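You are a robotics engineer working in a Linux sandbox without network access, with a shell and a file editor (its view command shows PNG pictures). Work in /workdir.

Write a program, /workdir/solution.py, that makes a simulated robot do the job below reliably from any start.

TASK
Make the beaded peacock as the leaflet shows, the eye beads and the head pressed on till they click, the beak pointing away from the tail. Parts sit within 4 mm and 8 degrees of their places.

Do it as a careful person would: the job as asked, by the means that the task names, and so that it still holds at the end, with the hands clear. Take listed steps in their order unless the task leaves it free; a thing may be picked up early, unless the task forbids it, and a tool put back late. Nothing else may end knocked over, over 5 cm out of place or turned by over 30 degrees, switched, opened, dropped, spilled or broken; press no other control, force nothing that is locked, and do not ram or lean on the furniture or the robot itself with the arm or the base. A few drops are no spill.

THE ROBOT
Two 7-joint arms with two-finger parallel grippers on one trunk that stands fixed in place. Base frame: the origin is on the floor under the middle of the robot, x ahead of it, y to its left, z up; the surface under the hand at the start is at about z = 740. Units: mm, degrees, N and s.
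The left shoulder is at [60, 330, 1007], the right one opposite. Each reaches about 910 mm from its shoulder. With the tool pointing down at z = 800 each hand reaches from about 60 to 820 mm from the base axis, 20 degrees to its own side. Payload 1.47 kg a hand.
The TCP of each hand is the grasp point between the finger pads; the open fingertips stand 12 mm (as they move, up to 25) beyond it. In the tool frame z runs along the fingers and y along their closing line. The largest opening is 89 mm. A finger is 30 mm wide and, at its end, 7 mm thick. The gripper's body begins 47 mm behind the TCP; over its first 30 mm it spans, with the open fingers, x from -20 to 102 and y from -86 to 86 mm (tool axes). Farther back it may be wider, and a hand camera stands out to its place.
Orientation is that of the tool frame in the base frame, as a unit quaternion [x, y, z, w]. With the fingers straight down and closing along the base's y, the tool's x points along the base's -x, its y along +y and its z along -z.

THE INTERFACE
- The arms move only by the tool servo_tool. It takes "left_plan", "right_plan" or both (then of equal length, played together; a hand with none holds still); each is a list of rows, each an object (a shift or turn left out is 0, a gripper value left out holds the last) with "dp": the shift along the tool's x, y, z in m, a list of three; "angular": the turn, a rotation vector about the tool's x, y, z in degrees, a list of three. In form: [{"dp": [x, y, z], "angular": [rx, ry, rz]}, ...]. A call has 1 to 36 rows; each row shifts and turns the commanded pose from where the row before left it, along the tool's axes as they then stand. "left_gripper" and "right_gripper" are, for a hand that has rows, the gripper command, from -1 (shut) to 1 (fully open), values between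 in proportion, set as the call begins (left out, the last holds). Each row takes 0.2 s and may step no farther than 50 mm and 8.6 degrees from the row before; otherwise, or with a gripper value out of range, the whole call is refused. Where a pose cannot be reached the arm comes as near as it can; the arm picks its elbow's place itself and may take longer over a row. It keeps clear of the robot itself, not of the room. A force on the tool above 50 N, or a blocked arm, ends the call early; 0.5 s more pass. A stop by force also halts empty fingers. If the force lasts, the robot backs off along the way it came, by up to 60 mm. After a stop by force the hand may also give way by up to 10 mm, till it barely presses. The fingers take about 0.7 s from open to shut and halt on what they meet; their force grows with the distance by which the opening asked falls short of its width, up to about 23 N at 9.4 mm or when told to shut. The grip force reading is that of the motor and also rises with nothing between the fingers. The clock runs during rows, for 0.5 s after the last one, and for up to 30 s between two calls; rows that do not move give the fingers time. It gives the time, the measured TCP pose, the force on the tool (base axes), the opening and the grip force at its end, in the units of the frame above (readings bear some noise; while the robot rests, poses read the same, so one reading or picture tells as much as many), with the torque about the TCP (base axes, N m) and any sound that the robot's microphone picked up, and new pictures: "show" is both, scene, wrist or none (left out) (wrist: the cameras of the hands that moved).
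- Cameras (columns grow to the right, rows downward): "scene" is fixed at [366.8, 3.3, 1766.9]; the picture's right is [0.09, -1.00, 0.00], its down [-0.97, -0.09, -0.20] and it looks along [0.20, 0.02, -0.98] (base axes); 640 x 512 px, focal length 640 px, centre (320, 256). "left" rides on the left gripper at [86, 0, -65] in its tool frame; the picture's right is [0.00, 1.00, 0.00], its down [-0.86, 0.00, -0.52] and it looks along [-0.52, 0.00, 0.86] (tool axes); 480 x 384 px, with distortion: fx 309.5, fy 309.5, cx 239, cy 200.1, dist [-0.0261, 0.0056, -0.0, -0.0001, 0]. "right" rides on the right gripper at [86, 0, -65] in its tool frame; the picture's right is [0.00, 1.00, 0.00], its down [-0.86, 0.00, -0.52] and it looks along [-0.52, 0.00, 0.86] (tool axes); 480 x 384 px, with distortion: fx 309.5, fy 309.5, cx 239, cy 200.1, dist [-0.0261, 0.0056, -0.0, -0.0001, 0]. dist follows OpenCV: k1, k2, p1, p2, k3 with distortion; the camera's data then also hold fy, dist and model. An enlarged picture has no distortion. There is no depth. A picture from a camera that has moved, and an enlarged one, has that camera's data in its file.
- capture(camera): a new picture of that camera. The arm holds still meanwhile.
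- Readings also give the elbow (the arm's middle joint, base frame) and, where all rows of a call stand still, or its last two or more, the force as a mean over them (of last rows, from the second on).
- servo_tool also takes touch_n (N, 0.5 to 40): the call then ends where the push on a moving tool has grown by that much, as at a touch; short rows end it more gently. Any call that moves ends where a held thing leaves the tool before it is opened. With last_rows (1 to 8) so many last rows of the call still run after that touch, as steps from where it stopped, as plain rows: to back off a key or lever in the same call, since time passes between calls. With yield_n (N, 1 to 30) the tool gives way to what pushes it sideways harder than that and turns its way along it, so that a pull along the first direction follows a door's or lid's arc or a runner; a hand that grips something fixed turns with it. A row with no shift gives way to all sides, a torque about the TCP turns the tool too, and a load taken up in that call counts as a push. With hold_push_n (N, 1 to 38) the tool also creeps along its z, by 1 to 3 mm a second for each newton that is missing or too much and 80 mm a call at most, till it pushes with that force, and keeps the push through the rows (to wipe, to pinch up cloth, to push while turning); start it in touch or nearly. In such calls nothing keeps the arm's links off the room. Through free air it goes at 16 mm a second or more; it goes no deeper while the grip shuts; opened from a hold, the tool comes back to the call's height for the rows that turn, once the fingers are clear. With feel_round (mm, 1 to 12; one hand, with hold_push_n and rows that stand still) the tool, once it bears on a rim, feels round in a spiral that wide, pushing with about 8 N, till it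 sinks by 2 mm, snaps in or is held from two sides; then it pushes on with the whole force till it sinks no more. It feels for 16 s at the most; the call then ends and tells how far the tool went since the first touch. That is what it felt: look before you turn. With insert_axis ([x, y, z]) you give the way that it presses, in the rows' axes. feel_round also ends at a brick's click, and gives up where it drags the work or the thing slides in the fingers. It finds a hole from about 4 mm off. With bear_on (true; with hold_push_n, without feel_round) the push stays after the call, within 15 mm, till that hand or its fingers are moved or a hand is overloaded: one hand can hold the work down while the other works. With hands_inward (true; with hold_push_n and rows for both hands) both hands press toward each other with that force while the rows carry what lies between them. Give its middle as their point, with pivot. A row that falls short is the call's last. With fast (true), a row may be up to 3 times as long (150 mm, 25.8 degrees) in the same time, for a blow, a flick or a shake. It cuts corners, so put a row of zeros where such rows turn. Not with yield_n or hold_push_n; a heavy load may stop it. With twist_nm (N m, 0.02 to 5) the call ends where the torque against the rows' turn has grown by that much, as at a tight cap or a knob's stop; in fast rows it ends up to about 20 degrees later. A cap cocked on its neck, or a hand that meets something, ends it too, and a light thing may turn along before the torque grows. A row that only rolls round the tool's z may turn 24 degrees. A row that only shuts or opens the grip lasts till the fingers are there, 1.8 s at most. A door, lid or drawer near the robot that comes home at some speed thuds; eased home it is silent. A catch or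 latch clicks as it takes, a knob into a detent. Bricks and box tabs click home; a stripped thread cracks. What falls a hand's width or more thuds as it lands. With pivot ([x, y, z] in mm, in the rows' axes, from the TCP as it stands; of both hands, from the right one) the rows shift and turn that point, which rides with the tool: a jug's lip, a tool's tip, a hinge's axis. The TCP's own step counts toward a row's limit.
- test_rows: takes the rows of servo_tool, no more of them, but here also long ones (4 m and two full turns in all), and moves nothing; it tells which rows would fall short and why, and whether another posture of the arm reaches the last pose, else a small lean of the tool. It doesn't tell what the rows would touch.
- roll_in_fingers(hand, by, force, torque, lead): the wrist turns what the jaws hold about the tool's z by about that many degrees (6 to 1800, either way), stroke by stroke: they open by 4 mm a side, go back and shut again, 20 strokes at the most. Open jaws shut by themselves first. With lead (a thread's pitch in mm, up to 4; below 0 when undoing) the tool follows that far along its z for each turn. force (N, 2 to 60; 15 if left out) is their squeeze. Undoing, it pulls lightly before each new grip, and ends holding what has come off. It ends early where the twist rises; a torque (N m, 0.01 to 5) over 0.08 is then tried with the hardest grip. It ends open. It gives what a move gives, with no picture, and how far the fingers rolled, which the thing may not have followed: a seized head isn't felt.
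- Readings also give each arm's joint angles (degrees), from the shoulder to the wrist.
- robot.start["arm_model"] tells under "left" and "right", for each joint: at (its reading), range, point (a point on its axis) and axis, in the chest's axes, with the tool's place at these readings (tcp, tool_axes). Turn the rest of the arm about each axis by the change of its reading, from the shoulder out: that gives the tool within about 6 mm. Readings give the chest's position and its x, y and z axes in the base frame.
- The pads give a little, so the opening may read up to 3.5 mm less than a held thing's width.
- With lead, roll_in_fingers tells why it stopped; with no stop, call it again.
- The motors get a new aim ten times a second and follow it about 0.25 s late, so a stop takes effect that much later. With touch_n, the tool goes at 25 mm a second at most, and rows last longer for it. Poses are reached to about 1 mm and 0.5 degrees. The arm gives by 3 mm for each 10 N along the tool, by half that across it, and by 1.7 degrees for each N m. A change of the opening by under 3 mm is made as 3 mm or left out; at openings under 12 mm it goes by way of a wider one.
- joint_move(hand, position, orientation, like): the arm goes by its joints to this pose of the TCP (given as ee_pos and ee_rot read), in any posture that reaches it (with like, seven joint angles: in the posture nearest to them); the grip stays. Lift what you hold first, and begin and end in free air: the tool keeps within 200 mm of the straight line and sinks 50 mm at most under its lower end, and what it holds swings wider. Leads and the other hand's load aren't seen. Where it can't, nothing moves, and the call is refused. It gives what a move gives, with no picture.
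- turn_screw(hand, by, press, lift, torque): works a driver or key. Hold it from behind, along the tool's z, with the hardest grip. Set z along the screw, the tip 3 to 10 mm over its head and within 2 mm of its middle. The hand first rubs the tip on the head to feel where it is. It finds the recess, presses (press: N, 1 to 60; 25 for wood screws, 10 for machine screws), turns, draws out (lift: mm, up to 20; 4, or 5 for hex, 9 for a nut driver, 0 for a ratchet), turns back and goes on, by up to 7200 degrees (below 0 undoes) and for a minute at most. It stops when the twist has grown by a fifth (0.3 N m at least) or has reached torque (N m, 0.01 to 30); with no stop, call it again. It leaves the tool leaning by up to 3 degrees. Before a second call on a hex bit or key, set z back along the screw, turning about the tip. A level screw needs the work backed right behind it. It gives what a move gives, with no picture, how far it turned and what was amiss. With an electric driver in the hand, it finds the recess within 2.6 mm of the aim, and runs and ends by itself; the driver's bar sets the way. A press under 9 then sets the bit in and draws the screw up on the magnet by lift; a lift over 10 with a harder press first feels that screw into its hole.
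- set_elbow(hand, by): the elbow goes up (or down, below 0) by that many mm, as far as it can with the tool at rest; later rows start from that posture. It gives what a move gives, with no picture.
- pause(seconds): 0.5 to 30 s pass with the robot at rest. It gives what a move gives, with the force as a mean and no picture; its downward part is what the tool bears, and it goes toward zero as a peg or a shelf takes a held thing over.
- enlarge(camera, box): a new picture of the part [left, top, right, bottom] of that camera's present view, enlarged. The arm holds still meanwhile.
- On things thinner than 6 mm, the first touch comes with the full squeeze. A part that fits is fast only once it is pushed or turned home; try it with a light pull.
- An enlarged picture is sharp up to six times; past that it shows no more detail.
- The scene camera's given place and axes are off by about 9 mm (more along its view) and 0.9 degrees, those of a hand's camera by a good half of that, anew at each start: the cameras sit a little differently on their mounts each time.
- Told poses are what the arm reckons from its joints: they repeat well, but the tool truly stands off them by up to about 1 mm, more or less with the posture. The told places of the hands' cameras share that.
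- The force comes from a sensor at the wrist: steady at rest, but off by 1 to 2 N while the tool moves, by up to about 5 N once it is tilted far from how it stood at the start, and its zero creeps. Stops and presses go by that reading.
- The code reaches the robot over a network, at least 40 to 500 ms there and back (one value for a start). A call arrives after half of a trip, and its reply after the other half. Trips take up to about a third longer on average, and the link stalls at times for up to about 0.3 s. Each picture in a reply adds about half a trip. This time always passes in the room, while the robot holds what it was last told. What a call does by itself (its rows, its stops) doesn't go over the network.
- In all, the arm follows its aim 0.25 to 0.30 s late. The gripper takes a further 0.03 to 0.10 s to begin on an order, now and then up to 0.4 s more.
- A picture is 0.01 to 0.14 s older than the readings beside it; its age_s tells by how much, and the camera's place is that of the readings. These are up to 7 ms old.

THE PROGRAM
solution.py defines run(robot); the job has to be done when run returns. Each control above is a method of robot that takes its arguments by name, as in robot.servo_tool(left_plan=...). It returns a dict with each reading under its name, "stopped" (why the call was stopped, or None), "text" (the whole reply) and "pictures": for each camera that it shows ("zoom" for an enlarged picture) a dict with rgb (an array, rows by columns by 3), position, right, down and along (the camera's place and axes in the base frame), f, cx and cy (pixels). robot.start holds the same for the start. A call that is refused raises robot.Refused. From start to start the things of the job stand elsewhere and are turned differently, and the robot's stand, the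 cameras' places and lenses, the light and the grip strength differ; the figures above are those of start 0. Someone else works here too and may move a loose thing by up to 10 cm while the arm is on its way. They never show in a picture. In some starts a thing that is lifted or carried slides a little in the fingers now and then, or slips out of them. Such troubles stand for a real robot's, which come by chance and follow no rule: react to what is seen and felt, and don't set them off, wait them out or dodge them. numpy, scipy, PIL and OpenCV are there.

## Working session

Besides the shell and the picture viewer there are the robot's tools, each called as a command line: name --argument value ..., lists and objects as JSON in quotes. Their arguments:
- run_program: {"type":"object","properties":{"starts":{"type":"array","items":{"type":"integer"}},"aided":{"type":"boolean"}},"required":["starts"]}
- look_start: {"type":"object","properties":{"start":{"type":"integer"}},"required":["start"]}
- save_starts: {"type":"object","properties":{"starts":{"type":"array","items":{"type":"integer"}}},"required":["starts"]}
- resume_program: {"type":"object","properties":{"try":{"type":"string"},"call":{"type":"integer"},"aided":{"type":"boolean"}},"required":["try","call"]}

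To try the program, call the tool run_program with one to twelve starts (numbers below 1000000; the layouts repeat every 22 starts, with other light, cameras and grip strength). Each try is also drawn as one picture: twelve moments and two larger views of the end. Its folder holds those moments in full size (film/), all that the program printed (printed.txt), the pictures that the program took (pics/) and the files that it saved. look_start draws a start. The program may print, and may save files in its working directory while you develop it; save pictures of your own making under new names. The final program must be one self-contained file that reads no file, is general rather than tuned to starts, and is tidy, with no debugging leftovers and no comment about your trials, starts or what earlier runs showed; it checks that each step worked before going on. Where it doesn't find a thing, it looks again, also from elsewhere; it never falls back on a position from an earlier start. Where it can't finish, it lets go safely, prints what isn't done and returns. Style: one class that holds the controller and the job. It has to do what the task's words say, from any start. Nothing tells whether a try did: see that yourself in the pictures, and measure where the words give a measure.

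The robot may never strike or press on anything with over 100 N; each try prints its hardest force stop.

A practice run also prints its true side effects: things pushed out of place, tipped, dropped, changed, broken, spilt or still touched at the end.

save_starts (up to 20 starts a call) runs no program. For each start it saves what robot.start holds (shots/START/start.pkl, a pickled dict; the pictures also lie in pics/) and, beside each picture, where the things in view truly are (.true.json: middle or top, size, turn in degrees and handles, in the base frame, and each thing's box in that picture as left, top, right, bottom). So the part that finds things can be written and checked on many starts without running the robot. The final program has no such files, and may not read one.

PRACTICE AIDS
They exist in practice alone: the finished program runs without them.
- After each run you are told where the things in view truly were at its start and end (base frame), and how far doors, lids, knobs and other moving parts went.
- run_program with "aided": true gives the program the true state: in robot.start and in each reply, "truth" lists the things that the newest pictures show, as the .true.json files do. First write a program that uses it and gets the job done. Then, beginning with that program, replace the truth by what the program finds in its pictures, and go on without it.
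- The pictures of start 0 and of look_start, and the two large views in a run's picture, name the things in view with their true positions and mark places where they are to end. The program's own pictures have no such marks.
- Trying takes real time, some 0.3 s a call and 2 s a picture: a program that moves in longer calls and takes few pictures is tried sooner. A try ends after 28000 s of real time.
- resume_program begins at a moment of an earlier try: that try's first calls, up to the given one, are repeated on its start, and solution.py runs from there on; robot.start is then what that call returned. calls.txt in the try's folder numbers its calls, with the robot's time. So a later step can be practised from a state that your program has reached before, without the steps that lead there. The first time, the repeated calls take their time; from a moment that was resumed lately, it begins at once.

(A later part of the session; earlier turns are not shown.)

```bash
cd /workdir && sed -n 1301,1700p solution.py
```

```text
                    J[:, first_view + 3 * k:][:, :3] = -normals
                    J[:, first_mount + 6 * HANDS.index(view.hand):][:, :6] = -np.c_[
                        normals @ view.axes, np.cross(points - view.eye, normals) @ view.axes]
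                    blocks.append((J, offsets, noise, strength, np.full(len(points), i * len(views) + k)))
            J, offsets, noise, strength, owner = (np.concatenate(column) for column in zip(*blocks))
            error = np.zeros(len(J))
            for _ in range(6):
                weight = strength / (1 + (error / np.maximum(noise, reach / 6)) ** 2) ** 2 / (2 * noise) ** 2
                normal = J.T @ (weight[:, None] * J) + np.diag(spread ** -2)
                step = np.linalg.solve(normal, J.T @ (weight * offsets) - state / spread ** 2)
                error = offsets - J @ step
            state += step
            for i, thing in enumerate(things):
                prior, (shift, twist) = thing.prior, state[6 * i:6 * i + 6].reshape(2, 3) @ thing.prior.axes.T
                twist = turn(np.degrees(twist))
                thing.p, thing.R = prior.pivot + shift + twist @ (prior.p - prior.pivot), twist @ prior.R
            for hand, (shift, twist) in zip(HANDS, state[first_mount:].reshape(2, 2, 3)):
                place, axes = mounts[hand]
                self.mounts[hand] = place + axes @ shift, axes @ turn(np.degrees(twist))
        agrees = (strength > 0) & (abs(error) < 2.5 * noise)
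        shown, confirmed = (np.bincount(owner, weights, len(things) * len(views)).reshape(len(things), -1)
                            for weights in (None, agrees))
        root = np.linalg.cholesky(np.linalg.inv(normal))
        for i, thing in enumerate(things):
            thing.shown, thing.confirmed, thing.spread = shown[i], confirmed[i], root[6 * i:6 * i + 6]
        for eye in eyes:
            eye.confirmed *= min(1, match_pattern(views, eye.p[None], eye.R[None])[1][0] / 0.75) ** 2
        for view in views:
            view.eye, view.axes = self.camera(view.hand, *view.tool)

    @staticmethod
    def edges_of(view, thing, world, reach):
        """The visible points of a thing's outline, with the way that each can be measured, and the offset,
        noise and strength of the edge found there."""
        points, normals, pieces = outline(view, thing)
        pixels, span = project(view, points)
        keep = in_picture(view, pixels, 5)
        if keep.any():
            keep[keep] = ~hidden(view.eye, points[keep], world)
        points, normals, pieces, pixels, span = (a[keep] for a in (points, normals, pieces, pixels, span))
        if not len(points):
            return points, points, span, span, span
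        colours = np.array([piece.colour for piece in SHAPES[thing.kind]])[pieces]
        offsets, strength = find_edges(view, pixels, normals, colours, max(reach / span.mean(), 1.5))
        ways = np.c_[normals, -(normals * (pixels - view.centre)).sum(1) / view.f] @ view.axes.T
        noise = np.hypot(0.35 * span, np.where(colours == "dark", 0.4, 0.15))
        return points, ways, offsets * span, noise, np.where(strength > 0.15, strength, 0)

    @staticmethod
    def agreement(thing, views=slice(None)):
        """The share of a fitted thing's visible outline that the views confirm."""
        return thing.confirmed[views].sum() / max(thing.shown[views].sum(), 12)

    @staticmethod
    def explain(views, thing):
        """Takes a thing's pixels out of the search for others."""
        for view in views:
            cover = np.zeros_like(view.free)
            for pixels in silhouette(view, thing.kind, thing.p, thing.R):
                paint(cover, pixels, 1)
            view.free[cover > 0] = 0
            view.seeds[cv2.dilate(cover, np.ones((5, 5), np.uint8)) > 0] = 0

    def begin_search(self, views):
        """Opens the views to a search of the table's top, but for the grippers and the leaflet."""
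        for view in views:
            view.free = view.clear.copy()
            if self.leaflet:
                sheet = corners([0, -LEAFLET_HALF, 4], [0, LEAFLET_HALF, 150]) @ turn(Y, LEAFLET_LEAN).T
                pixels, span = project(view, self.leaflet.p + sheet @ self.leaflet.R.T)
                if span.min() * view.f > 15:
                    paint(view.free, pixels, 0)
            ways = sight_line(view, np.dstack(np.indices(view.free.shape)[::-1]))
            spots = view.eye + ways * (TABLE - view.eye[2]) / np.minimum(ways[..., 2:], -1e-3)
            view.seeds = view.free * (box_gap(spots, *TABLE_TOP) < 0) * (view.axes[2, 2] < -0.6)

    def find_plinth(self, views):
        """The plinth, found by its gold hub and fitted with its post on either side of that; or None."""
        self.begin_search(views)
        for view in views:
            view.free[(view.maps["vivid"] > 110) & (view.maps["gold"] < 110)] = 0
        mounts, trials = self.mounts, []
        for _ in range(6):
            radius, view, pixel = deepest_spot(views, "gold")
            if radius < 4 or any(self.agreement(trial) > 0.7 for trial in trials):
                break
            cv2.circle(view.seeds, pixel.astype(int), 40, 0, -1)
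            p, R = match([other for other in views if other.hand == view.hand], "plinth", view.eye - 50 * Z,
                         sight_line(view, pixel))[2:]
            for twist in turn(Z, np.array([0.0, 180])):
                trial, self.mounts = Record(kind="plinth", p=p + R @ (HUB - twist @ HUB), R=R @ twist), dict(mounts)
                self.expect(trial, (10, 10, 0.3), (0.1, 0.1, 8))
                self.fit(views, [trial], (14, 10, 6, 3, 2), calibrate=not self.calibrated)
                trials += [trial] if trial.confirmed.sum() > 120 and self.agreement(trial) > 0.5 else []
        self.mounts = mounts
        return max(trials, key=lambda trial: trial.confirmed.sum(), default=None)

    def find_furniture(self, views):
        """Finds the leaflet by its pale foot, the boards by their wooden rims, and the cloth by its colour."""
        ends = np.array([[0, -LEAFLET_HALF + 10], [0, LEAFLET_HALF - 10]])
        p, R = find_flat(views, "pale", 1, [(*(ends + [x, 0]), 16, weight) for x, weight in ((9, 1), (-9, -1))],
                         (740, 930), (-250, 300))
        self.leaflet, self.boards = Record(p=p, R=R), []
        for kind, model in BOARDS.items():
            strokes = []
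            for inset, width, weight in ((9, 6, -0.5), (1.5, 4, 1)):
                rim = corners(np.r_[inset - model.half, 0], np.r_[model.half - inset, 0])[[0, 2, 6, 4, 0], :2]
                strokes += [(a, b, width, weight) for a, b in zip(rim, rim[1:])]
            strokes += [(low[:2] + 13, high[:2] - 13, 26, 0.2) for low, high in model.blocks]
            p, R = find_flat(views, "wood", BOARD_HEIGHT, strokes, (420, 820), model.side)
            board = Record(kind=kind, p=p, R=R)
            self.expect(board, (5, 5, 0.1), (0.1, 0.1, 3))
            self.fit(views, [board], (4, 2, 1.5))
            self.boards.append(board)
        self.corner = np.mean([board.p for board in self.boards], 0) * [1, 1, 0] + CORNER + TABLE * Z
        plane, cloth = chart(views, "cloth", 15)
        folds = plane[::10, ::10][cv2.blur(cloth, (15, 15))[::10, ::10] > 130]
        self.cloth = np.c_[folds, np.full(len(folds), 22)]

    def find_parts(self, views):
        """Adds the loose parts that the views show and that are not yet known, thickest first."""
        self.begin_search(views)
        for thing in [self.plinth] + [part for part in self.parts if part.state != "held"]:
            self.explain(views, thing)
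        boxes = self.obstacles().boxes
        for _ in range(45):
            radius, view, pixel = deepest_spot(views, "vivid")
            if radius < 3.5 or not self.missing():
                return
            disc = np.zeros_like(view.seeds)
            cv2.circle(disc, pixel.astype(int), int(radius * view.f / (view.eye[2] - TABLE)) + 2, 1, -1)
            view.seeds[disc > 0] = 0
            shares = {name: view.maps[name][disc > 0].mean() for name in ("green", "teal", "blue")}
            colour = "green" if shares["green"] > 30 else max(shares, key=shares.get)
            options = [match(views, kind, view.eye, sight_line(view, pixel), boxes) + (kind,)
                       for kind in SEED_KINDS[colour] if 0.35 < radius / FILLING[kind][:, 3].max() < 2]
            if not options:
                continue
            _, share, p, R, kind = max(options, key=lambda option: option[0])
            if share > (-0.3 if kind == "quill" else 0.1) and kind in self.missing():
                part = Record(kind=kind, p=p, R=R, state="loose", views=views, rests=0)
                if self.refine(part, views) > 0.4:
                    self.parts.append(part)
                    self.explain(views, part)

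    def missing(self):
        return [kind for kind, count in NEEDED.items() if sum(part.kind == kind for part in self.parts) < count]

    def refine(self, part, views):
        """Fits a resting part in each way that it can lie there, and then freely, till one fits well.
        A quill in the rack counts as plumb, since a tilted grip jams it. Gives the share that is confirmed."""
        axis, trials = part.R[:, 2], []

        def attempt(p, R, rise, twists, reaches=(5, 3, 2, 1.5, 1.2)):
            trial = Record(kind=part.kind, p=p, R=R)
            self.expect(trial, (3, 3, rise), twists, axes=frame(Z, axis))
            self.fit(views, [trial], reaches, without=[part])
            trials.append(trial)
            trials.sort(key=self.agreement, reverse=True)
            return self.agreement(trials[0])

        if axis[2] > 0.9:
            share = attempt(part.p, part.R, 0.7, (3, 3, 15) if part.kind == "quill" else (1.5, 1.5, 15))
        else:
            turns = [part.R] + [frame(axis, Z) @ turn(Z, roll) for roll in HEAD_ROLLS if part.kind == "head"]
            turns += [turn(Z, 180.0) @ R for R in turns if part.kind in ("eye", "head", "quill")]
            turns += [frame(side * unit(axis * [1, 1, 0]) - EYE_DIP * Z) for side in (1, -1) if part.kind == "eye"]
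            for R in turns:
                share = attempt(part.p, R, 1.0, (5, 1.5 if part.kind == "head" else 6, 10))
                if share > 0.8:
                    break
        if part.kind == "eye" and share < 0.7:
            share = attempt(*search_pattern(views, trials[0].p), 3, 15)
        if part.kind == "quill" and axis[2] > 0.9:
            trials[0].R = np.eye(3)
        elif share < 0.5:
            share = attempt(part.p, trials[0].R, 4, 20, (9, 7, 5, 3, 2, 1.5))
        vars(part).update(vars(trials[0]))
        return share

    # ---------------------------------------------------------------- surveying

    def overview(self, hand, target, offset):
        """A view down on a point of the table, or None if the camera cannot get there.

        The wrist stays on the hand's own side of the camera unless the wall is in its way."""
        world, right = self.surroundings(hand), X if hand == "right" else -X
        for height, sign in ((310, 1), (310, -1), (400, 1), (400, -1)):
            eye = target + offset + height * Z
            eye[1] = max(eye[1], self.corner[1] + 110)
            R = frame(target - eye, sign * right)[None] @ CAMERA_AXES.T
            p = eye - R @ CAMERA_PLACE
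            q, strain = self.inverse(hand, p, R)
            if (np.isfinite(strain[0]) and self.freedom(hand, world, q, p, R)[0] > OPEN_AIR
                    and self.travel(hand, p[0], R[0], q[0])):
                return self.look(hand)
        return None

    def sweep(self, x, lean, reach):
        """Overlapping views along a strip across the table."""
        views = []
        for hand, side in zip(HANDS, (1, -1)):
            self.clear_hands([OTHER[hand]])
            if not self.held[hand] and self.opening(hand) < 80 and self.go_home(hand):
                self.set_opening(hand, 89)
            for k in range(reach - 1, -1, -1):
                target = np.array([x, 30 + side * (70 + 130 * k), TABLE])
                views.append(self.overview(hand, target, (lean * (-1) ** k - 20) * X))
        return [view for view in views if view]

    def circle(self, hands, target, ways, size):
        """Views of a target from about each of the given ways, with each of the hands."""
        views = []
        for hand in hands:
            self.clear_hands([OTHER[hand]])
            for way in ways:
                if self.bring_camera(hand, target, (270, 320), slopes=(35, 50, 65),
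                                     cost_of=lambda eyes: angle(eyes - target, way) / 10 + length(eyes - target) / 200):
                    views.append(self.look(hand, target, size))
        return views

    def calibrate(self, views):
        """Finds how the cameras sit on their mounts, from views of the plinth from all round."""
        ways = turn(Z, np.array([180.0, 60, -60])) @ turn(Y, 38.0) @ Z
        views = views + self.circle(HANDS[::-1], self.plinth.p + 30 * Z, ways, 250)
        self.expect(self.plinth, (10, 10, 0.3), (0.1, 0.1, 8))
        self.fit(views, [self.plinth], (14, 10, 6, 3, 2, 1.5, 1), calibrate=True)
        self.calibrated = self.agreement(self.plinth) > 0.6
        if not self.calibrated:
            self.mounts = {hand: (CAMERA_PLACE, CAMERA_AXES) for hand in HANDS}

    def face_peacock(self, target, size):
        """Two views of a point of the peacock, from the side of its tail that is easier to see."""
        hand = min(HANDS, key=lambda hand: length(self.arms[hand].points[0] - target))
        front = self.plinth.R[:, 1] * (1 if self.plinth.R[0, 1] < -0.6 else -1)
        return self.circle([hand], target, turn(Z, np.array([-30.0, 30])) @ front + 0.8 * Z, size)

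    def follow_plinth(self, p, R):
        """Moves the parts that are set along with the plinth, which stood at (p, R)."""
        twist = self.plinth.R @ R.T
        for part in self.parts:
            if part.state == "set":
                part.p, part.R = self.plinth.p + twist @ (part.p - p), twist @ part.R

    def place_plinth(self, views):
        """Finds the plinth where it was, or else anew; tells whether it did."""
        old = self.plinth
        for guess in ([lambda: Record(kind="plinth", p=old.p, R=old.R)] if self.calibrated else []) + [
                lambda: self.find_plinth(views)]:
            self.plinth = guess()
            if self.plinth and not self.calibrated:
                self.calibrate(views)
            if self.plinth and self.calibrated:
                self.expect(self.plinth, (5, 5, 0.3), (0.1, 0.1, 5))
                self.fit(views, [self.plinth], (8, 5, 3, 2, 1.5))
                if self.agreement(self.plinth) > 0.5:
                    if old:
                        self.follow_plinth(old.p, old.R)
                    return True
        self.plinth = old
        return False

    def search_seat(self, kind, slot):
        """Looks whether a part is on its wire, or the quill in its hole, if it is missed or seen near there."""
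        site = self.site(kind, slot)
        near = [part for part in self.loose(kind) if length(part.p - site.p) < 25]
        if near or kind in self.missing():
            self.forget(*near)
            views = self.face_peacock(site.p, 140)
            part = Record(kind=kind, slot=slot, p=site.p, R=site.R, views=views, rests=0)
            if views and self.find_threaded(part, views) > 0.45:
                part.state = "set" if self.sits_right(part) else "threaded"
                near = [part]
            self.parts += near

    def check_feathers(self, views):
        """Forgets the feathers that these views, and new ones from close by, show to be gone."""
        def gone(feather, views):
            self.fit(views, [feather], (6, 4, 2), without=feather.riders)
            return feather.shown.sum() > 60 and self.agreement(feather) < 0.2

        for slot in [part.slot for part in self.parts if (part.kind, part.state) == ("quill", "set")]:
            feather = self.feather(slot)
            if gone(feather, views) and gone(self.feather(slot), self.face_peacock(feather.p, 180) or views):
                self.forget(*feather.riders)
                self.up_to_date = False

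    def survey(self):
        """Looks over the table afresh, and again from elsewhere and farther out while anything is missing.
        After a survey that missed something, all the views shift a little."""
        views, kept = [], [part for part in self.parts if part.state in ("set", "held")]
        aside = 30 * np.sin(2.4 * self.vain_surveys)
        for x, lean, reach in ((600, 60, 4), (610, -110, 4), (400, 50, 5), (780, -90, 5)):
            self.clear_hands()
            self.headroom = max([TALLEST] + [part.p[2] + 35 - TABLE for part in kept if part.state == "set"])
            views += self.sweep(x + aside, lean - aside, reach)
            if self.place_plinth(views):
                self.parts = list(kept)
                self.check_feathers(views)
                self.headroom, self.up_to_date, kept = 0, True, list(self.parts)
                self.find_furniture(views)
                self.find_parts(views)
                if self.undone():
                    self.search_seat(*self.undone()[0])
                if not self.missing():
                    break
        self.vain_surveys += bool(self.missing())
        if not self.up_to_date:
            raise self.Setback("the plinth is not to be seen")
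        self.headroom = 0

    # ---------------------------------------------------------------- taking and carrying

    def forget(self, *parts):
        self.parts = [part for part in self.parts if not any(part is other for other in parts)]

    def lose(self, part, why):
        """Forgets a part that is not where it was thought to be, and calls for a new survey."""
        self.forget(part)
        self.up_to_date = False
        raise self.Setback(why)

    def check_grip(self, hand):
        part = self.held[hand]
        if part and self.opening(hand) < 0.55 * part.width:
            self.held[hand] = None
            self.lose(part, f"the {part.kind} has left the fingers")

    def reach_for(self, hand, p, R, q, goal):
        """Travels to a pose from which the tool goes on to `goal`, a point that is shunned if this fails."""
        self.clear_hands([OTHER[hand]])
        there = self.travel(hand, p, R, q)
        self.check_grip(hand)
        if not there:
            self.bad_poses.append((hand, goal, R))
            raise self.Setback("the hand did not get there")

    def check_part(self, hand, part):
        """Makes sure from close by that a part is where it was, and measures it anew."""
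        part.views = part.views + [self.look(hand, part.p, 120)]
        (self.refine if part.state == "loose" else self.find_threaded)(part, part.views)
        if part.shown[-1] > 15 and self.agreement(part, -1) < 0.33:
            self.bad_poses.append((hand, part.p, self.pose(hand)[1]))
            self.lose(part, f"the {part.kind} is no longer there")

    def comb(self, parts):
        """Moves one of these hemmed-in parts toward the open."""
        plans = [plan for plan in map(self.plan_combing, parts) if plan]
        if not plans:
            self.lose(parts[0], f"no {parts[0].kind} can be brought to its place")
        plan = min(plans, key=lambda plan: plan.cost)
        hand, part, comb, offset = plan.hand, plan.part, plan.comb, plan.p - plan.part.p
        self.set_opening(hand, comb.opening[0])
        self.reach_for(hand, plan.p + comb.way, plan.R, plan.q, plan.p)
        self.check_part(hand, part)
        self.steer(hand, part.p + offset + comb.way, plan.R)
        if comb.rolls and not self.shift(hand, -comb.way - 8 * Z, step=2, touch_n=3):
            self.shift(hand, comb.draw, step=2, hold_push_n=5)
        elif not comb.rolls and self.shift(hand, -comb.way, step=4, touch_n=4):
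            self.shift(hand, comb.draw, step=2, touch_n=8)
        self.shift(hand, comb.way, step=10)
        self.bad_poses.append((hand, plan.p, plan.R))
        self.traps.append(part.p)
        self.lose(part, f"the {part.kind} had to be moved toward the open")

    def take(self, plan):
        """Checks from close by that the part lies as planned, and grips it."""
        hand, part, grasps, i = plan.hand, plan.part, self.grasps[plan.part.kind], plan.grasp
        opening, planned = grasps.opening[i], self.gripping_frame(part)
        p, R = part.p + planned @ grasps.p[i], planned @ grasps.R[i]
        above = p + self.lift_of(part)
        wide = self.clearance(self.obstacles(), above[None], R[None], 55)[0] > 12
        self.glide(hand, self.aim[hand][0], opening=55 if wide else opening)
        self.reach_for(hand, above, R, plan.q, p)
        self.check_part(hand, part)
        found, way = frame(part.R[:, 2], planned[:, 0]), self.lift_of(part)
        one = Record(p=grasps.p[[i]] + 0.5 * found[2], R=grasps.R[[i]], opening=grasps.opening[[i]] - 1)
        cost = self.holding_costs(hand, self.obstacles([part]), one, part.p, found, way)[0]
        turned = length(turn_vector((part.R if part.kind == "head" else found) @ planned.T))
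        if turned > 22 or not np.isfinite(cost[0]):
            self.bad_poses.append((hand, p, R))
            raise self.Setback(f"the {part.kind} needs another grasp")
        p, R = part.p + found @ grasps.p[i], found @ grasps.R[i]
        self.glide(hand, p + 0.9 * way, R, opening=opening)
        if abs(self.opening(hand) - opening) > 4:
            self.set_opening(hand, opening)
        part.unloaded = self.force(hand)
        self.steer(hand, p, R, step=5, touch_n=5)
        if length(self.pose(hand)[0] - p) < 3:
            self.set_opening(hand, 0)
        at, axes = self.pose(hand)
        if not -4 < self.opening(hand) - grasps.width[i] < 2.5 or self.opening(hand) < 2:
            self.set_opening(hand, opening)
            self.shift(hand, way, step=15)
            self.bad_poses.append((hand, p, R))
            self.lose(part, f"the fingers did not close on the {part.kind}")
        part.grip = (part.p - at) @ axes * [1, 0, 1], R.T @ part.R
        part.state, part.width, part.opening, self.held[hand] = "held", grasps.width[i], opening, part
        part.pinch, part.tries = part.grip[0] + part.grip[1][:, 2] * grasps.height[i], 0
```

```bash
cd /workdir && sed -n 1701,1960p solution.py
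```

```text
    def lift(self, hand):
        """Lifts the gripped part off, a little at first, and lets it go again if the weight tells that it sticks."""
        part, start = self.held[hand], self.aim[hand][0]
        way = self.lift_of(part)
        for share in (0.15, 1):
            self.glide(hand, start + share * way, step=12)
            self.check_grip(hand)
            if (part.unloaded - self.force(hand))[2] > WEIGHTS.get(part.kind, 0) + 1.4:
                self.glide(hand, start, step=4)
                self.release(hand, "loose")
                self.shift(hand, way, step=12)
                self.lose(part, f"the {part.kind} sticks to its board")

    def placings(self, hand, site):
        """The tool's poses that put the held part at a site, as it is turned about its axis: (costs, p, R, q)."""
        part = self.held[hand]
        R = turn(Z, np.arange(0, 1 if part.kind == "head" else 360, 7.5)) @ part.grip[1].T
        ways = Record(p=-R @ part.grip[0], R=R, opening=np.full(len(R), part.opening),
                      width=np.full(len(R), part.width))
        cost, q = self.site_costs(hand, part, ways, site, slack=2.5)
        return cost, site.p + ways.p @ site.R.T, site.R @ R, q

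    def carry(self, hand, site):
        """Brings the held part to the start of its way into a site."""
        cost, p, R, q = self.placings(hand, site)
        best = np.argmin(cost)
        if not np.isfinite(cost[best]):
            self.held[hand].tries += GRIP_TRIES
            raise self.Setback("the part cannot be placed in this grip")
        self.reach_for(hand, p[best] + site.way, R[best], q[best], p[best])

    def release(self, hand, state):
        """Opens the fingers and gives the part that they held."""
        part = self.held[hand]
        part.p, part.R = self.carried(hand)
        self.set_opening(hand, part.opening)
        part.state, part.views, part.rests, self.held[hand] = state, [], part.rests + 1, None
        return part

    def draw_back(self, hand):
        self.shift(hand, -40 * self.pose(hand)[1][:, 2], step=12)

    def put_down(self, hand, rest):
        """Sets the held part on the table, for a new grip."""
        self.carry(hand, rest)
        self.shift(hand, -rest.way + 8 * Z, step=10)
        self.shift(hand, -17 * Z, step=2, touch_n=3)
        self.check_grip(hand)
        part = self.release(hand, "loose")
        self.draw_back(hand)
        part.p[2] = resting_height(part.kind, part.R)
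        self.check_part(hand, part)

    def free_hand(self, hand):
        """Sets down what the hand holds: in a way that it rests, or else as it comes, with the fingers down."""
        for rest in self.rest_sites(self.held[hand]):
            if np.isfinite(self.placings(hand, rest)[0].min()):
                return self.put_down(hand, rest)
        p, turns = rest.p * [1, 1, 0] + (TABLE + 120) * Z, turn(Z, np.arange(0, 360, 45.0)) @ frame(-Z)
        q, strain = self.inverse(hand, np.tile(p, (len(turns), 1)), turns)
        self.clear_hands([OTHER[hand]])
        self.travel(hand, p, turns[strain.argmin()], q[strain.argmin()])
        self.shift(hand, (TABLE - self.pose(hand)[0][2]) * Z, step=3, touch_n=3)
        self.shift(hand, 2 * Z)
        self.held[hand].opening = 65
        part = self.release(hand, "loose")
        self.draw_back(hand)
        self.lose(part, f"the {part.kind} was set down as it came")

    # ---------------------------------------------------------------- fitting the parts

    def feather(self, slot):
        """A quill with its beads as one thing, expected upright in its hole."""
        riders = [part for part in self.parts if part.state == "set" and part.slot == slot]
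        riders.sort(key=lambda part: ALONG[part.kind])
        seat = self.site("quill", slot)
        feather = Record(kind=" ".join(part.kind for part in riders), p=seat.p, R=seat.R, riders=riders)
        self.expect(feather, (0.7, 0.7, 0.5), (1.5, 1.5, 0.1), seat.p - 40 * seat.R[:, 2], seat.R)
        return feather

    @staticmethod
    def lean_with(feather):
        """Moves a feather's parts to where it is."""
        for part in feather.riders:
            part.p, part.R = feather.p + ALONG[part.kind] * feather.R[:, 2], feather.R

    def watch(self, hand, site, host, views):
        """Brings the other hand's camera to where it tells the most about how the held part stands to its site."""
        p, R = self.pose(hand)
        tools, turns = np.array([p, p - site.way, p - site.way - 40 * R[:, 2]]), np.tile(R, (3, 1, 1))
        arm = self.arm_balls(hand, self.inverse(hand, tools, turns, self.joints(hand))[0])
        part, world = self.held[hand], self.obstacles()
        balls = [world.balls[world.balls[:, 3] > 1], arm[0] - [0, 0, 0, 10], placed(FILLING[part.kind], part.p, part.R)]
        world = Record(balls=np.vstack(balls), boxes=world.boxes + hand_blocks(p, R, self.opening(hand)))

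        def knowledge(eye):
            view, doubt = Record(eye=eye, axes=frame(site.mouth - eye), f=700.0, centre=np.zeros(2)), 0.04 * np.eye(3)
            for thing, known in ((part, 0.6), (host, 0.1)):
                points, normals, _ = outline(view, thing)
                ways = normals[(length(points - site.mouth) < 55) & ~hidden(eye, points, world)] @ view.axes[:, :2].T
                doubt = doubt + np.linalg.inv(0.5 * ways.T @ ways + known * np.eye(3))
            return site.R.T @ np.linalg.inv(doubt) @ site.R

        def cost_of(eyes):
            known = np.diag([0.1, 0.1, 1]) + sum(knowledge(view.eye) for view in views)
            doubt = np.linalg.inv([known + knowledge(eye) for eye in eyes[:len(eyes) // 3]] * 3)
            apart = np.min([angle(eyes - site.mouth, view.eye - site.mouth) for view in views], 0)
            return (5 * np.sqrt(doubt[:, 0, 0] + doubt[:, 1, 1]) + length(eyes - site.mouth) / 200
                    + np.where(apart < 18, np.inf, 0))

        return self.bring_camera(OTHER[hand], site.mouth + 5 * site.axis, (250, 320, 400), cost_of,
                                 keep_clear=[*arm, *placed(HAND_BALLS, tools, turns)])

    def sight_in(self, hand, slot):
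        """Measures the held part and the thing that takes it in the same pictures, from several sides."""
        part, (p, R), watcher = self.held[hand], self.pose(hand), OTHER[hand]
        site, body = self.site(part.kind, slot), self.part_at("body", None)
        target = site.mouth + 5 * site.axis
        views, (part.p, part.R) = [self.look(hand, target, 130)], self.carried(hand)
        self.plinth.kind = "plinth body" if body else "plinth"
        host = self.plinth if slot is None or part.kind == "quill" else self.feather(slot)

        def measure(pose, shift, twist):
            part.p, part.R = pose
            stand = self.plinth.p, self.plinth.R
            self.expect(part, shift, twist, p + R @ part.pinch, R)
            self.expect(self.plinth, (1, 1, 0.2), (0.05, 0.05, 0.7))
            self.fit(views, [part, host] + [self.plinth] * (host is not self.plinth), (9, 6, 4, 2.5, 1.5, 1),
                     without=[body, *getattr(host, "riders", ())])
            self.follow_plinth(*stand)
            return min(self.agreement(part), self.agreement(host))

        for attempt in range(3):
            if self.watch(hand, site, host, views) or (
                    not attempt and self.go_home(watcher) and self.watch(hand, site, host, views)):
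                views.append(self.look(watcher, target, 140))
            elif attempt:
                break
            share = measure(self.carried(hand), (4, 0.8, 4), 6 if part.kind == "head" else (2.5, 7, 2.5))
            if self.plinth.shown[-1] > 60 and self.agreement(self.plinth, -1) < 0.25:
                self.lose(None, "the plinth is not where it was")
            if share > 0.55 and self.doubt(part, host, site) < 0.5 and (part.confirmed > 0.3 * part.shown - 3).all():
                break
        self.check_grip(hand)
        slipped = self.agreement(part) < 0.6 and self.search_fingers(hand, views)
        if slipped and self.agreement(slipped) > self.agreement(part) + 0.08:
            measure((slipped.p, slipped.R), (3, 1, 3), 6)
        if self.agreement(host) < 0.35:
            self.lose(None, "the peacock is not where it was")
        if self.agreement(part) < 0.35:
            raise self.Setback(f"the {part.kind} is not to be seen in the fingers")
        if host is not self.plinth:
            self.lean_with(host)
        part.grip = (part.p - p) @ R, R.T @ part.R

    def search_fingers(self, hand, views):
        """The best fit of the held part if it has slid far in the fingers, or an eye bead if it has turned over."""
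        kind, (p, R), tool, trials = self.held[hand].kind, self.carried(hand), self.pose(hand)[1], []
        poses = [(p + by, R) for by in [*ring(np.zeros(3), tool[:, 1], 10, 6), *np.outer((-20, 20), R[:, 2])]]
        for p, R in poses + ([search_pattern(views, p)] if kind == "eye" else []):
            trials.append(Record(kind=kind, p=p, R=R))
            self.expect(trials[-1], (4, 1.5, 4), 8, axes=tool)
            self.fit(views, trials[-1:], (7, 4, 2.5, 1.5, 1))
        return max(trials, key=self.agreement)

    @staticmethod
    def doubt(part, host, site):
        """By how much two things that were fitted together may stand off each other, across the mouth of a site."""
        spread = 0
        for thing, sign in ((part, 1), (host, -1)):
            lever = site.mouth - thing.prior.pivot
            spread += sign * np.c_[site.R[:, :2].T @ thing.prior.axes,
                                   np.cross(lever, site.R[:, :2].T) @ thing.prior.axes] @ thing.spread
        return np.linalg.norm(spread)

    def seated_tool(self, hand, site):
        """The tool's pose that seats the held part with the least turn."""
        part, (_, axes) = self.held[hand], self.carried(hand)
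        goal = site.R if part.kind == "head" else site.R @ turn(Z, angle_about(site.R[:, 2], site.R[:, 0], axes[:, 0]))
        R = goal @ part.grip[1].T
        return site.p - R @ part.grip[0], R

    def push_on(self, hand, course):
        """How hard the tool pushes along a course."""
        return (self.force(hand) - course.zero) @ course.axis

    def short_of(self, hand, course):
        """How far the tool still is from the end of a course."""
        return (self.pose(hand)[0] - course.end) @ course.axis

    def creep(self, hand, course, by, **options):
        """Moves the tool up a course. Sideways it gives way to forces, and makes up for the arm's sag
        once the course has a track to keep."""
        aside = 0.17 * (self.force(hand) - course.zero)
        if course.track is not None:
            aside += 0.7 * (course.track - self.pose(hand)[0])
        self.shift(hand, aside + (by - aside @ course.axis) * course.axis, **options)

    def press(self, hand, course, limit, past=0):
        """Moves the tool down a course till it is `past` its end, pushes with `limit`, or something clicks."""
        for _ in range(36):
            short, push = self.short_of(hand, course), self.push_on(hand, course)
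            if "snap" in self.heard or push > limit or short < 0.8 - past:
                break
            course.hardest = max(course.hardest, push)
            self.check_grip(hand)
            if push < 2 and short > 6:
                self.creep(hand, course, -short, step=4, touch_n=4)
            if self.short_of(hand, course) > short - 1:
                self.creep(hand, course, -2.2 if push > 6 else -1.6)

    def ease(self, hand, course):
        """Takes the push off."""
        for _ in range(6):
            if self.push_on(hand, course) > 2:
                self.creep(hand, course, min(0.55 * self.push_on(hand, course), 6))

    def course_to(self, hand, site, above):
        """Brings the held part in line with its site, this far above it, and gives the tool's course from there."""
        p, R = self.seated_tool(hand, site)
        self.steer(hand, p + above * site.axis, R, step=10)
        self.heard = ""
        return Record(end=p, R=R, axis=site.axis, zero=self.force(hand), track=None, hardest=0)

    def thread(self, hand, site):
        """Slides the held part on till it bears. Where it meets a rim or slides off to one side, it is lifted
        and tried a little to the side. Gives the tool's course toward the seat, or None if it does not enter."""
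        course = self.course_to(hand, site, site.slide + 8)
        for aside in [np.zeros(3), *ring(np.zeros(3), site.axis, 2.4, 6)]:
            start = course.end + aside + (site.slide + 4) * site.axis
            self.steer(hand, start, course.R, step=3)
            self.press(hand, course, 4)
            p, short = self.pose(hand)[0], self.short_of(hand, course)
            if short < site.slide - 3.5 and length(np.cross(p - start, site.axis)) < 3.5:
                course.track = p
                return course
            self.ease(hand, course)
            self.shift(hand, (site.slide + 4 - short) * site.axis, step=4)
        return None

    def push_home(self, hand, slot, course):
        """Pushes the held part, which is threaded on, onto its seat. Tells whether it clicked or, if it needs
        no click, whether it bears on something and is so far on that it can be let go."""
        kind = self.held[hand].kind
        site, clicks = self.site(kind, slot), self.needs_click(kind, slot)
        self.press(hand, course, CLICK_PUSH if clicks else site.limit if self.short_of(hand, course) > 2.5 else 2.5, 6)
        rests = self.push_on(hand, course) > 2 and self.short_of(hand, course) < max(site.slide - 12, 2.5)
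        self.ease(hand, course)
        if clicks and "snap" in self.heard:
            self.clicked.add((kind, slot))
        elif clicks and kind == "eye" and course.hardest > 12 and self.held[hand].width > SHOULDER:
            self.grip_shoulder(hand, course)
            return self.push_home(hand, slot, course)
        return (kind, slot) in self.clicked if clicks else rests

    def needs_click(self, kind, slot):
        return kind in CLICKING and (kind, slot) not in self.clicked

    def grip_shoulder(self, hand, course):
        """Grips a threaded eye bead anew where it tapers, so that a hard push cannot slide it up the fingers."""
```

```bash
cd /workdir && sed -n 1961,2180p solution.py
```

```text
        part = self.held[hand]
        (offset, axes), skin = part.grip, skin_of("eye")
        for rise in range(40):
            x, y, z = (offset + (skin - rise * Z) @ axes.T).T
            part.width = np.ptp(y[(abs(x) < 15.5) & (abs(fingertip(SHOULDER) - 20 - z) < 20)])
            if part.width <= SHOULDER:
                break
        self.set_opening(hand, part.opening)
        course.end, part.grip = course.end + rise * course.axis, (offset - rise * axes[:, 2], axes)
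        above = (course.track - course.end) @ course.axis
        self.steer(hand, course.track + (1.5 - above) * course.axis, course.R, step=3)
        self.set_opening(hand, 0)

    def straighten(self, hand, slot):
        """Moves a held eye bead so that its quill stands in the middle of its play."""
        self.lean_with(self.feather(slot))
        site = self.site("eye", slot)
        p, R = self.seated_tool(hand, site)
        self.steer(hand, p + (self.pose(hand)[0] - p) @ site.axis * site.axis, R, step=2)

    def find_threaded(self, part, views):
        """Fits a part at its site, seated or hanging above; gives the share of its outline that is confirmed."""
        site, trials = self.site(part.kind, part.slot), []
        pivot = self.plinth.p + self.plinth.R @ (POST if part.slot is None else HUB) + 28 * site.axis
        for above in np.arange(0, site.slide, 8):
            trial = Record(kind=part.kind, p=site.p + above * site.axis, R=frame(site.axis, part.R[:, 0]))
            self.expect(trial, (0.7, 0.7, 3), (1.5, 1.5, 10), pivot, trial.R)
            self.fit(views, [trial], (5, 3, 1.5, 1), without=[part])
            trials.append(trial)
            if not above and (trial.shown.sum() < 25 or self.agreement(trial) > 0.6):
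                break
        vars(part).update(vars(max(trials, key=self.agreement)))
        return self.agreement(part)

    def sits_right(self, part):
        """Whether a part is on its seat, clicked if it clicks, and the head with its beak away from the tail."""
        site = self.site(part.kind, part.slot)
        return ((part.p - site.p) @ site.axis < (4.5 if part.kind == "eye" else 3.5)
                and not self.needs_click(part.kind, part.slot)
                and (part.kind != "head" or angle(part.R[:, 0], site.R[:, 0]) < 6))

    def let_go(self, hand, slot):
        """Releases a part at its place, and checks in new pictures how it sits."""
        if self.held[hand].kind == "eye":
            self.straighten(hand, slot)
        part = self.release(hand, "set")
        part.slot = slot
        self.draw_back(hand)
        part.views = [self.look(side, part.p, 140) for side in HANDS if self.faces(side, part.p)]
        if part.views and self.find_threaded(part, part.views) < 0.3 and part.shown.sum() >= 25:
            self.lose(part, f"the {part.kind} is not at its place")
        if not self.sits_right(part):
            part.state = "threaded"
            raise self.Setback(f"the {part.kind} does not sit right")
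        part.views = []

    def insert(self, hand, slot):
        """Puts the held part in its place; it stays in the hand if it does not go on."""
        part = self.held[hand]
        self.carry(hand, self.site(part.kind, slot))
        self.sight_in(hand, slot)
        site = self.site(part.kind, slot)
        cost, _, turns, _ = self.placings(hand, site)
        if not np.isfinite(cost[length(turn_vector(turns @ self.pose(hand)[1].T)) < 25]).any():
            raise self.Setback(f"the {part.kind} has shifted in the fingers")
        course = self.thread(hand, site)
        home = course and self.push_home(hand, slot, course)
        self.check_grip(hand)
        if not home and not (part.kind == "eye" and part.width <= SHOULDER):
            self.shift(hand, site.way - (self.carried(hand)[0] - site.p) @ site.axis * site.axis, step=8)
            raise self.Setback(f"the {part.kind} did not go on")
        self.let_go(hand, slot)

    def settle(self, part):
        """Grips a part that is threaded on but does not sit right, and turns and pushes it into its place."""
        plan, site = self.plan([part], part.slot), self.site(part.kind, part.slot)
        if not plan:
            self.lose(part, f"the {part.kind} cannot be gripped where it hangs")
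        self.take(plan)
        course = self.course_to(plan.hand, site, (part.p - site.p) @ site.axis)
        course.track = course.end
        self.push_home(plan.hand, part.slot, course)
        self.let_go(plan.hand, part.slot)

    def faces(self, hand, point):
        eye, axes = self.camera(hand, *self.pose(hand))
        return angle(axes[:, 2], point - eye) < 30 and length(point - eye) < 480

    # ---------------------------------------------------------------- righting the tail

    def leaning_feathers(self, limit):
        """Looks the peacock over along the plane of its tail, and gives the feathers whose eye beads stand
        farther out of that plane than `limit`, and so far off their places that it matters."""
        ways = np.outer((1, -1), self.plinth.R[:, 0]) + 2 * Z
        views = self.circle(HANDS, self.plinth.p + self.plinth.R @ HUB + 50 * Z, ways, 260)
        if not views or not self.place_plinth(views):
            self.lose(None, "the plinth is not where it was")
        self.check_feathers(views)
        if not self.up_to_date:
            raise self.Setback("a feather is gone")
        feathers, stand = [self.feather(slot) for slot in range(len(HOLE_ANGLES))], (self.plinth.p, self.plinth.R)
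        self.expect(self.plinth, (1, 1, 0.2), (0.05, 0.05, 0.7))
        riders = [part for feather in feathers for part in feather.riders]
        self.fit(views, [self.plinth, *feathers], (5, 3, 1.5, 1), without=riders)
        self.follow_plinth(*stand)
        for slot, feather in enumerate(feathers):
            self.lean_with(feather)
            seat = self.site("quill", slot)
            offset = feather.riders[-1].p - seat.p
            feather.lean, feather.off = offset @ self.plinth.R[:, 1], length(np.cross(offset, seat.axis))
        return [feather for feather in feathers if abs(feather.lean) > limit and feather.off > TOLERANCE - 1]

    def right_feather(self, feather):
        """Closes the fingers loosely round a leaning feather's eye bead, so that it comes into the tail's plane."""
        across, eye, seen_at = self.plinth.R[:, 1], feather.riders[-1], feather.p
        downs, goal = turn(across, np.arange(-75, 76, 7.5)) @ -Z, eye.p - feather.lean * across
        R = np.vstack([frame(downs, side * np.cross(across, downs)) for side in (1, -1)])
        offsets = np.vstack([R @ (x, 0, z) for x, z in ((0, -12), (0, -19), (10, -19), (-10, -19))])
        R = np.tile(R, (4, 1, 1))
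        ways = Record(p=offsets, R=R, opening=np.full(len(R), EYE_WIDTH + 17))
        costs, angles = zip(*(self.holding_costs(hand, self.obstacles(), ways, goal, np.eye(3), LIFT * Z)
                              for hand in HANDS))
        if not np.isfinite(costs).any():
            return
        k, i = np.unravel_index(np.argmin(costs + length(offsets) / 10), np.shape(costs))
        hand, p = HANDS[k], goal + ways.p[i]
        self.set_opening(hand, ways.opening[i])
        self.reach_for(hand, p + LIFT * Z, R[i], angles[k][i], p)
        self.expect(feather, 2, 0.1)
        self.fit([self.look(hand, eye.p, 120)], [feather], (5, 3, 1.5, 1), without=feather.riders)
        if feather.shown.sum() > 15 and self.agreement(feather) < 0.3:
            self.lose(None, "the peacock is not where it was")
        p = p + (feather.p - seen_at) @ across * across
        self.steer(hand, p + 2 * Z, R[i], step=5, touch_n=3)
        if length(self.pose(hand)[0] - p) < 4:
            self.steer(hand, p, R[i])
            self.set_opening(hand, EYE_WIDTH + 0.6)
            self.set_opening(hand, ways.opening[i])
        self.shift(hand, LIFT * Z, step=12)

    def right_tail(self, limit):
        """The quills have play in the hub: rights the feathers that lean, and looks again till none does."""
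        self.leaning = self.leaning_feathers(limit)
        for _ in range(3):
            if self.leaning:
                for feather in self.leaning:
                    self.right_feather(feather)
                self.leaning = self.leaning_feathers(limit)

    # ---------------------------------------------------------------- the job

    def advance(self, kind, slot):
        """Takes the next move toward one step of the leaflet."""
        for hand, part in self.held.items():
            if part:
                part.tries += 1
                worth_trying = part.tries <= GRIP_TRIES and part.kind == kind
                return self.insert(hand, slot) if worth_trying else self.free_hand(hand)
        if kind == "body" and self.leaning is None:
            return self.right_tail(FINE_LEAN)
        if self.part_at(kind, slot, "threaded"):
            return self.settle(self.part_at(kind, slot, "threaded"))
        loose = self.loose(kind)
        if not loose:
            self.lose(None, f"no {kind} is to be seen")
        plan = self.plan(loose, slot)
        if not plan:
            return self.comb(loose)
        self.take(plan)
        self.lift(plan.hand)
        if plan.rest:
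            self.put_down(plan.hand, plan.rest)

    def undone(self):
        return [step for step in STEPS if not self.part_at(*step)]

    def build(self):
        """Works through the leaflet's steps in their order, and gives up on one that fails again and again."""
        setbacks = Counter()
        while max(setbacks.values(), default=0) < PATIENCE:
            steps = self.undone()
            try:
                if not self.up_to_date:
                    self.survey()
                elif steps:
                    self.advance(*steps[0])
                else:
                    return self.right_tail(MOST_LEAN)
            except self.Setback as setback:
                print("Trying again:", setback)
                setbacks[len(steps)] += 1

    def finish(self):
        """Leaves both hands empty and clear, and tells what is not done."""
        for hand in HANDS:
            try:
                if self.held[hand]:
                    self.free_hand(hand)
            except self.Setback:
                pass
        self.clear_hands()
        undone = [kind if slot is None else f"{kind} {slot + 1}" for kind, slot in self.undone()]
        undone += [f"righting feather {feather.riders[0].slot + 1}" for feather in self.leaning or ()
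                   if feather.off > TOLERANCE]
        print("Not done: " + ", ".join(undone) if undone else "The peacock is complete.")


def run(robot):
    peacock = Peacock(robot)
    try:
        peacock.build()
    finally:
        peacock.finish()
```

```bash
cd /workdir && cp solution.py /workdir/src_031/solution_final.py && md5sum solution.py
```

```text
30fdd41418cb72b38899483a11440290  solution.py
```

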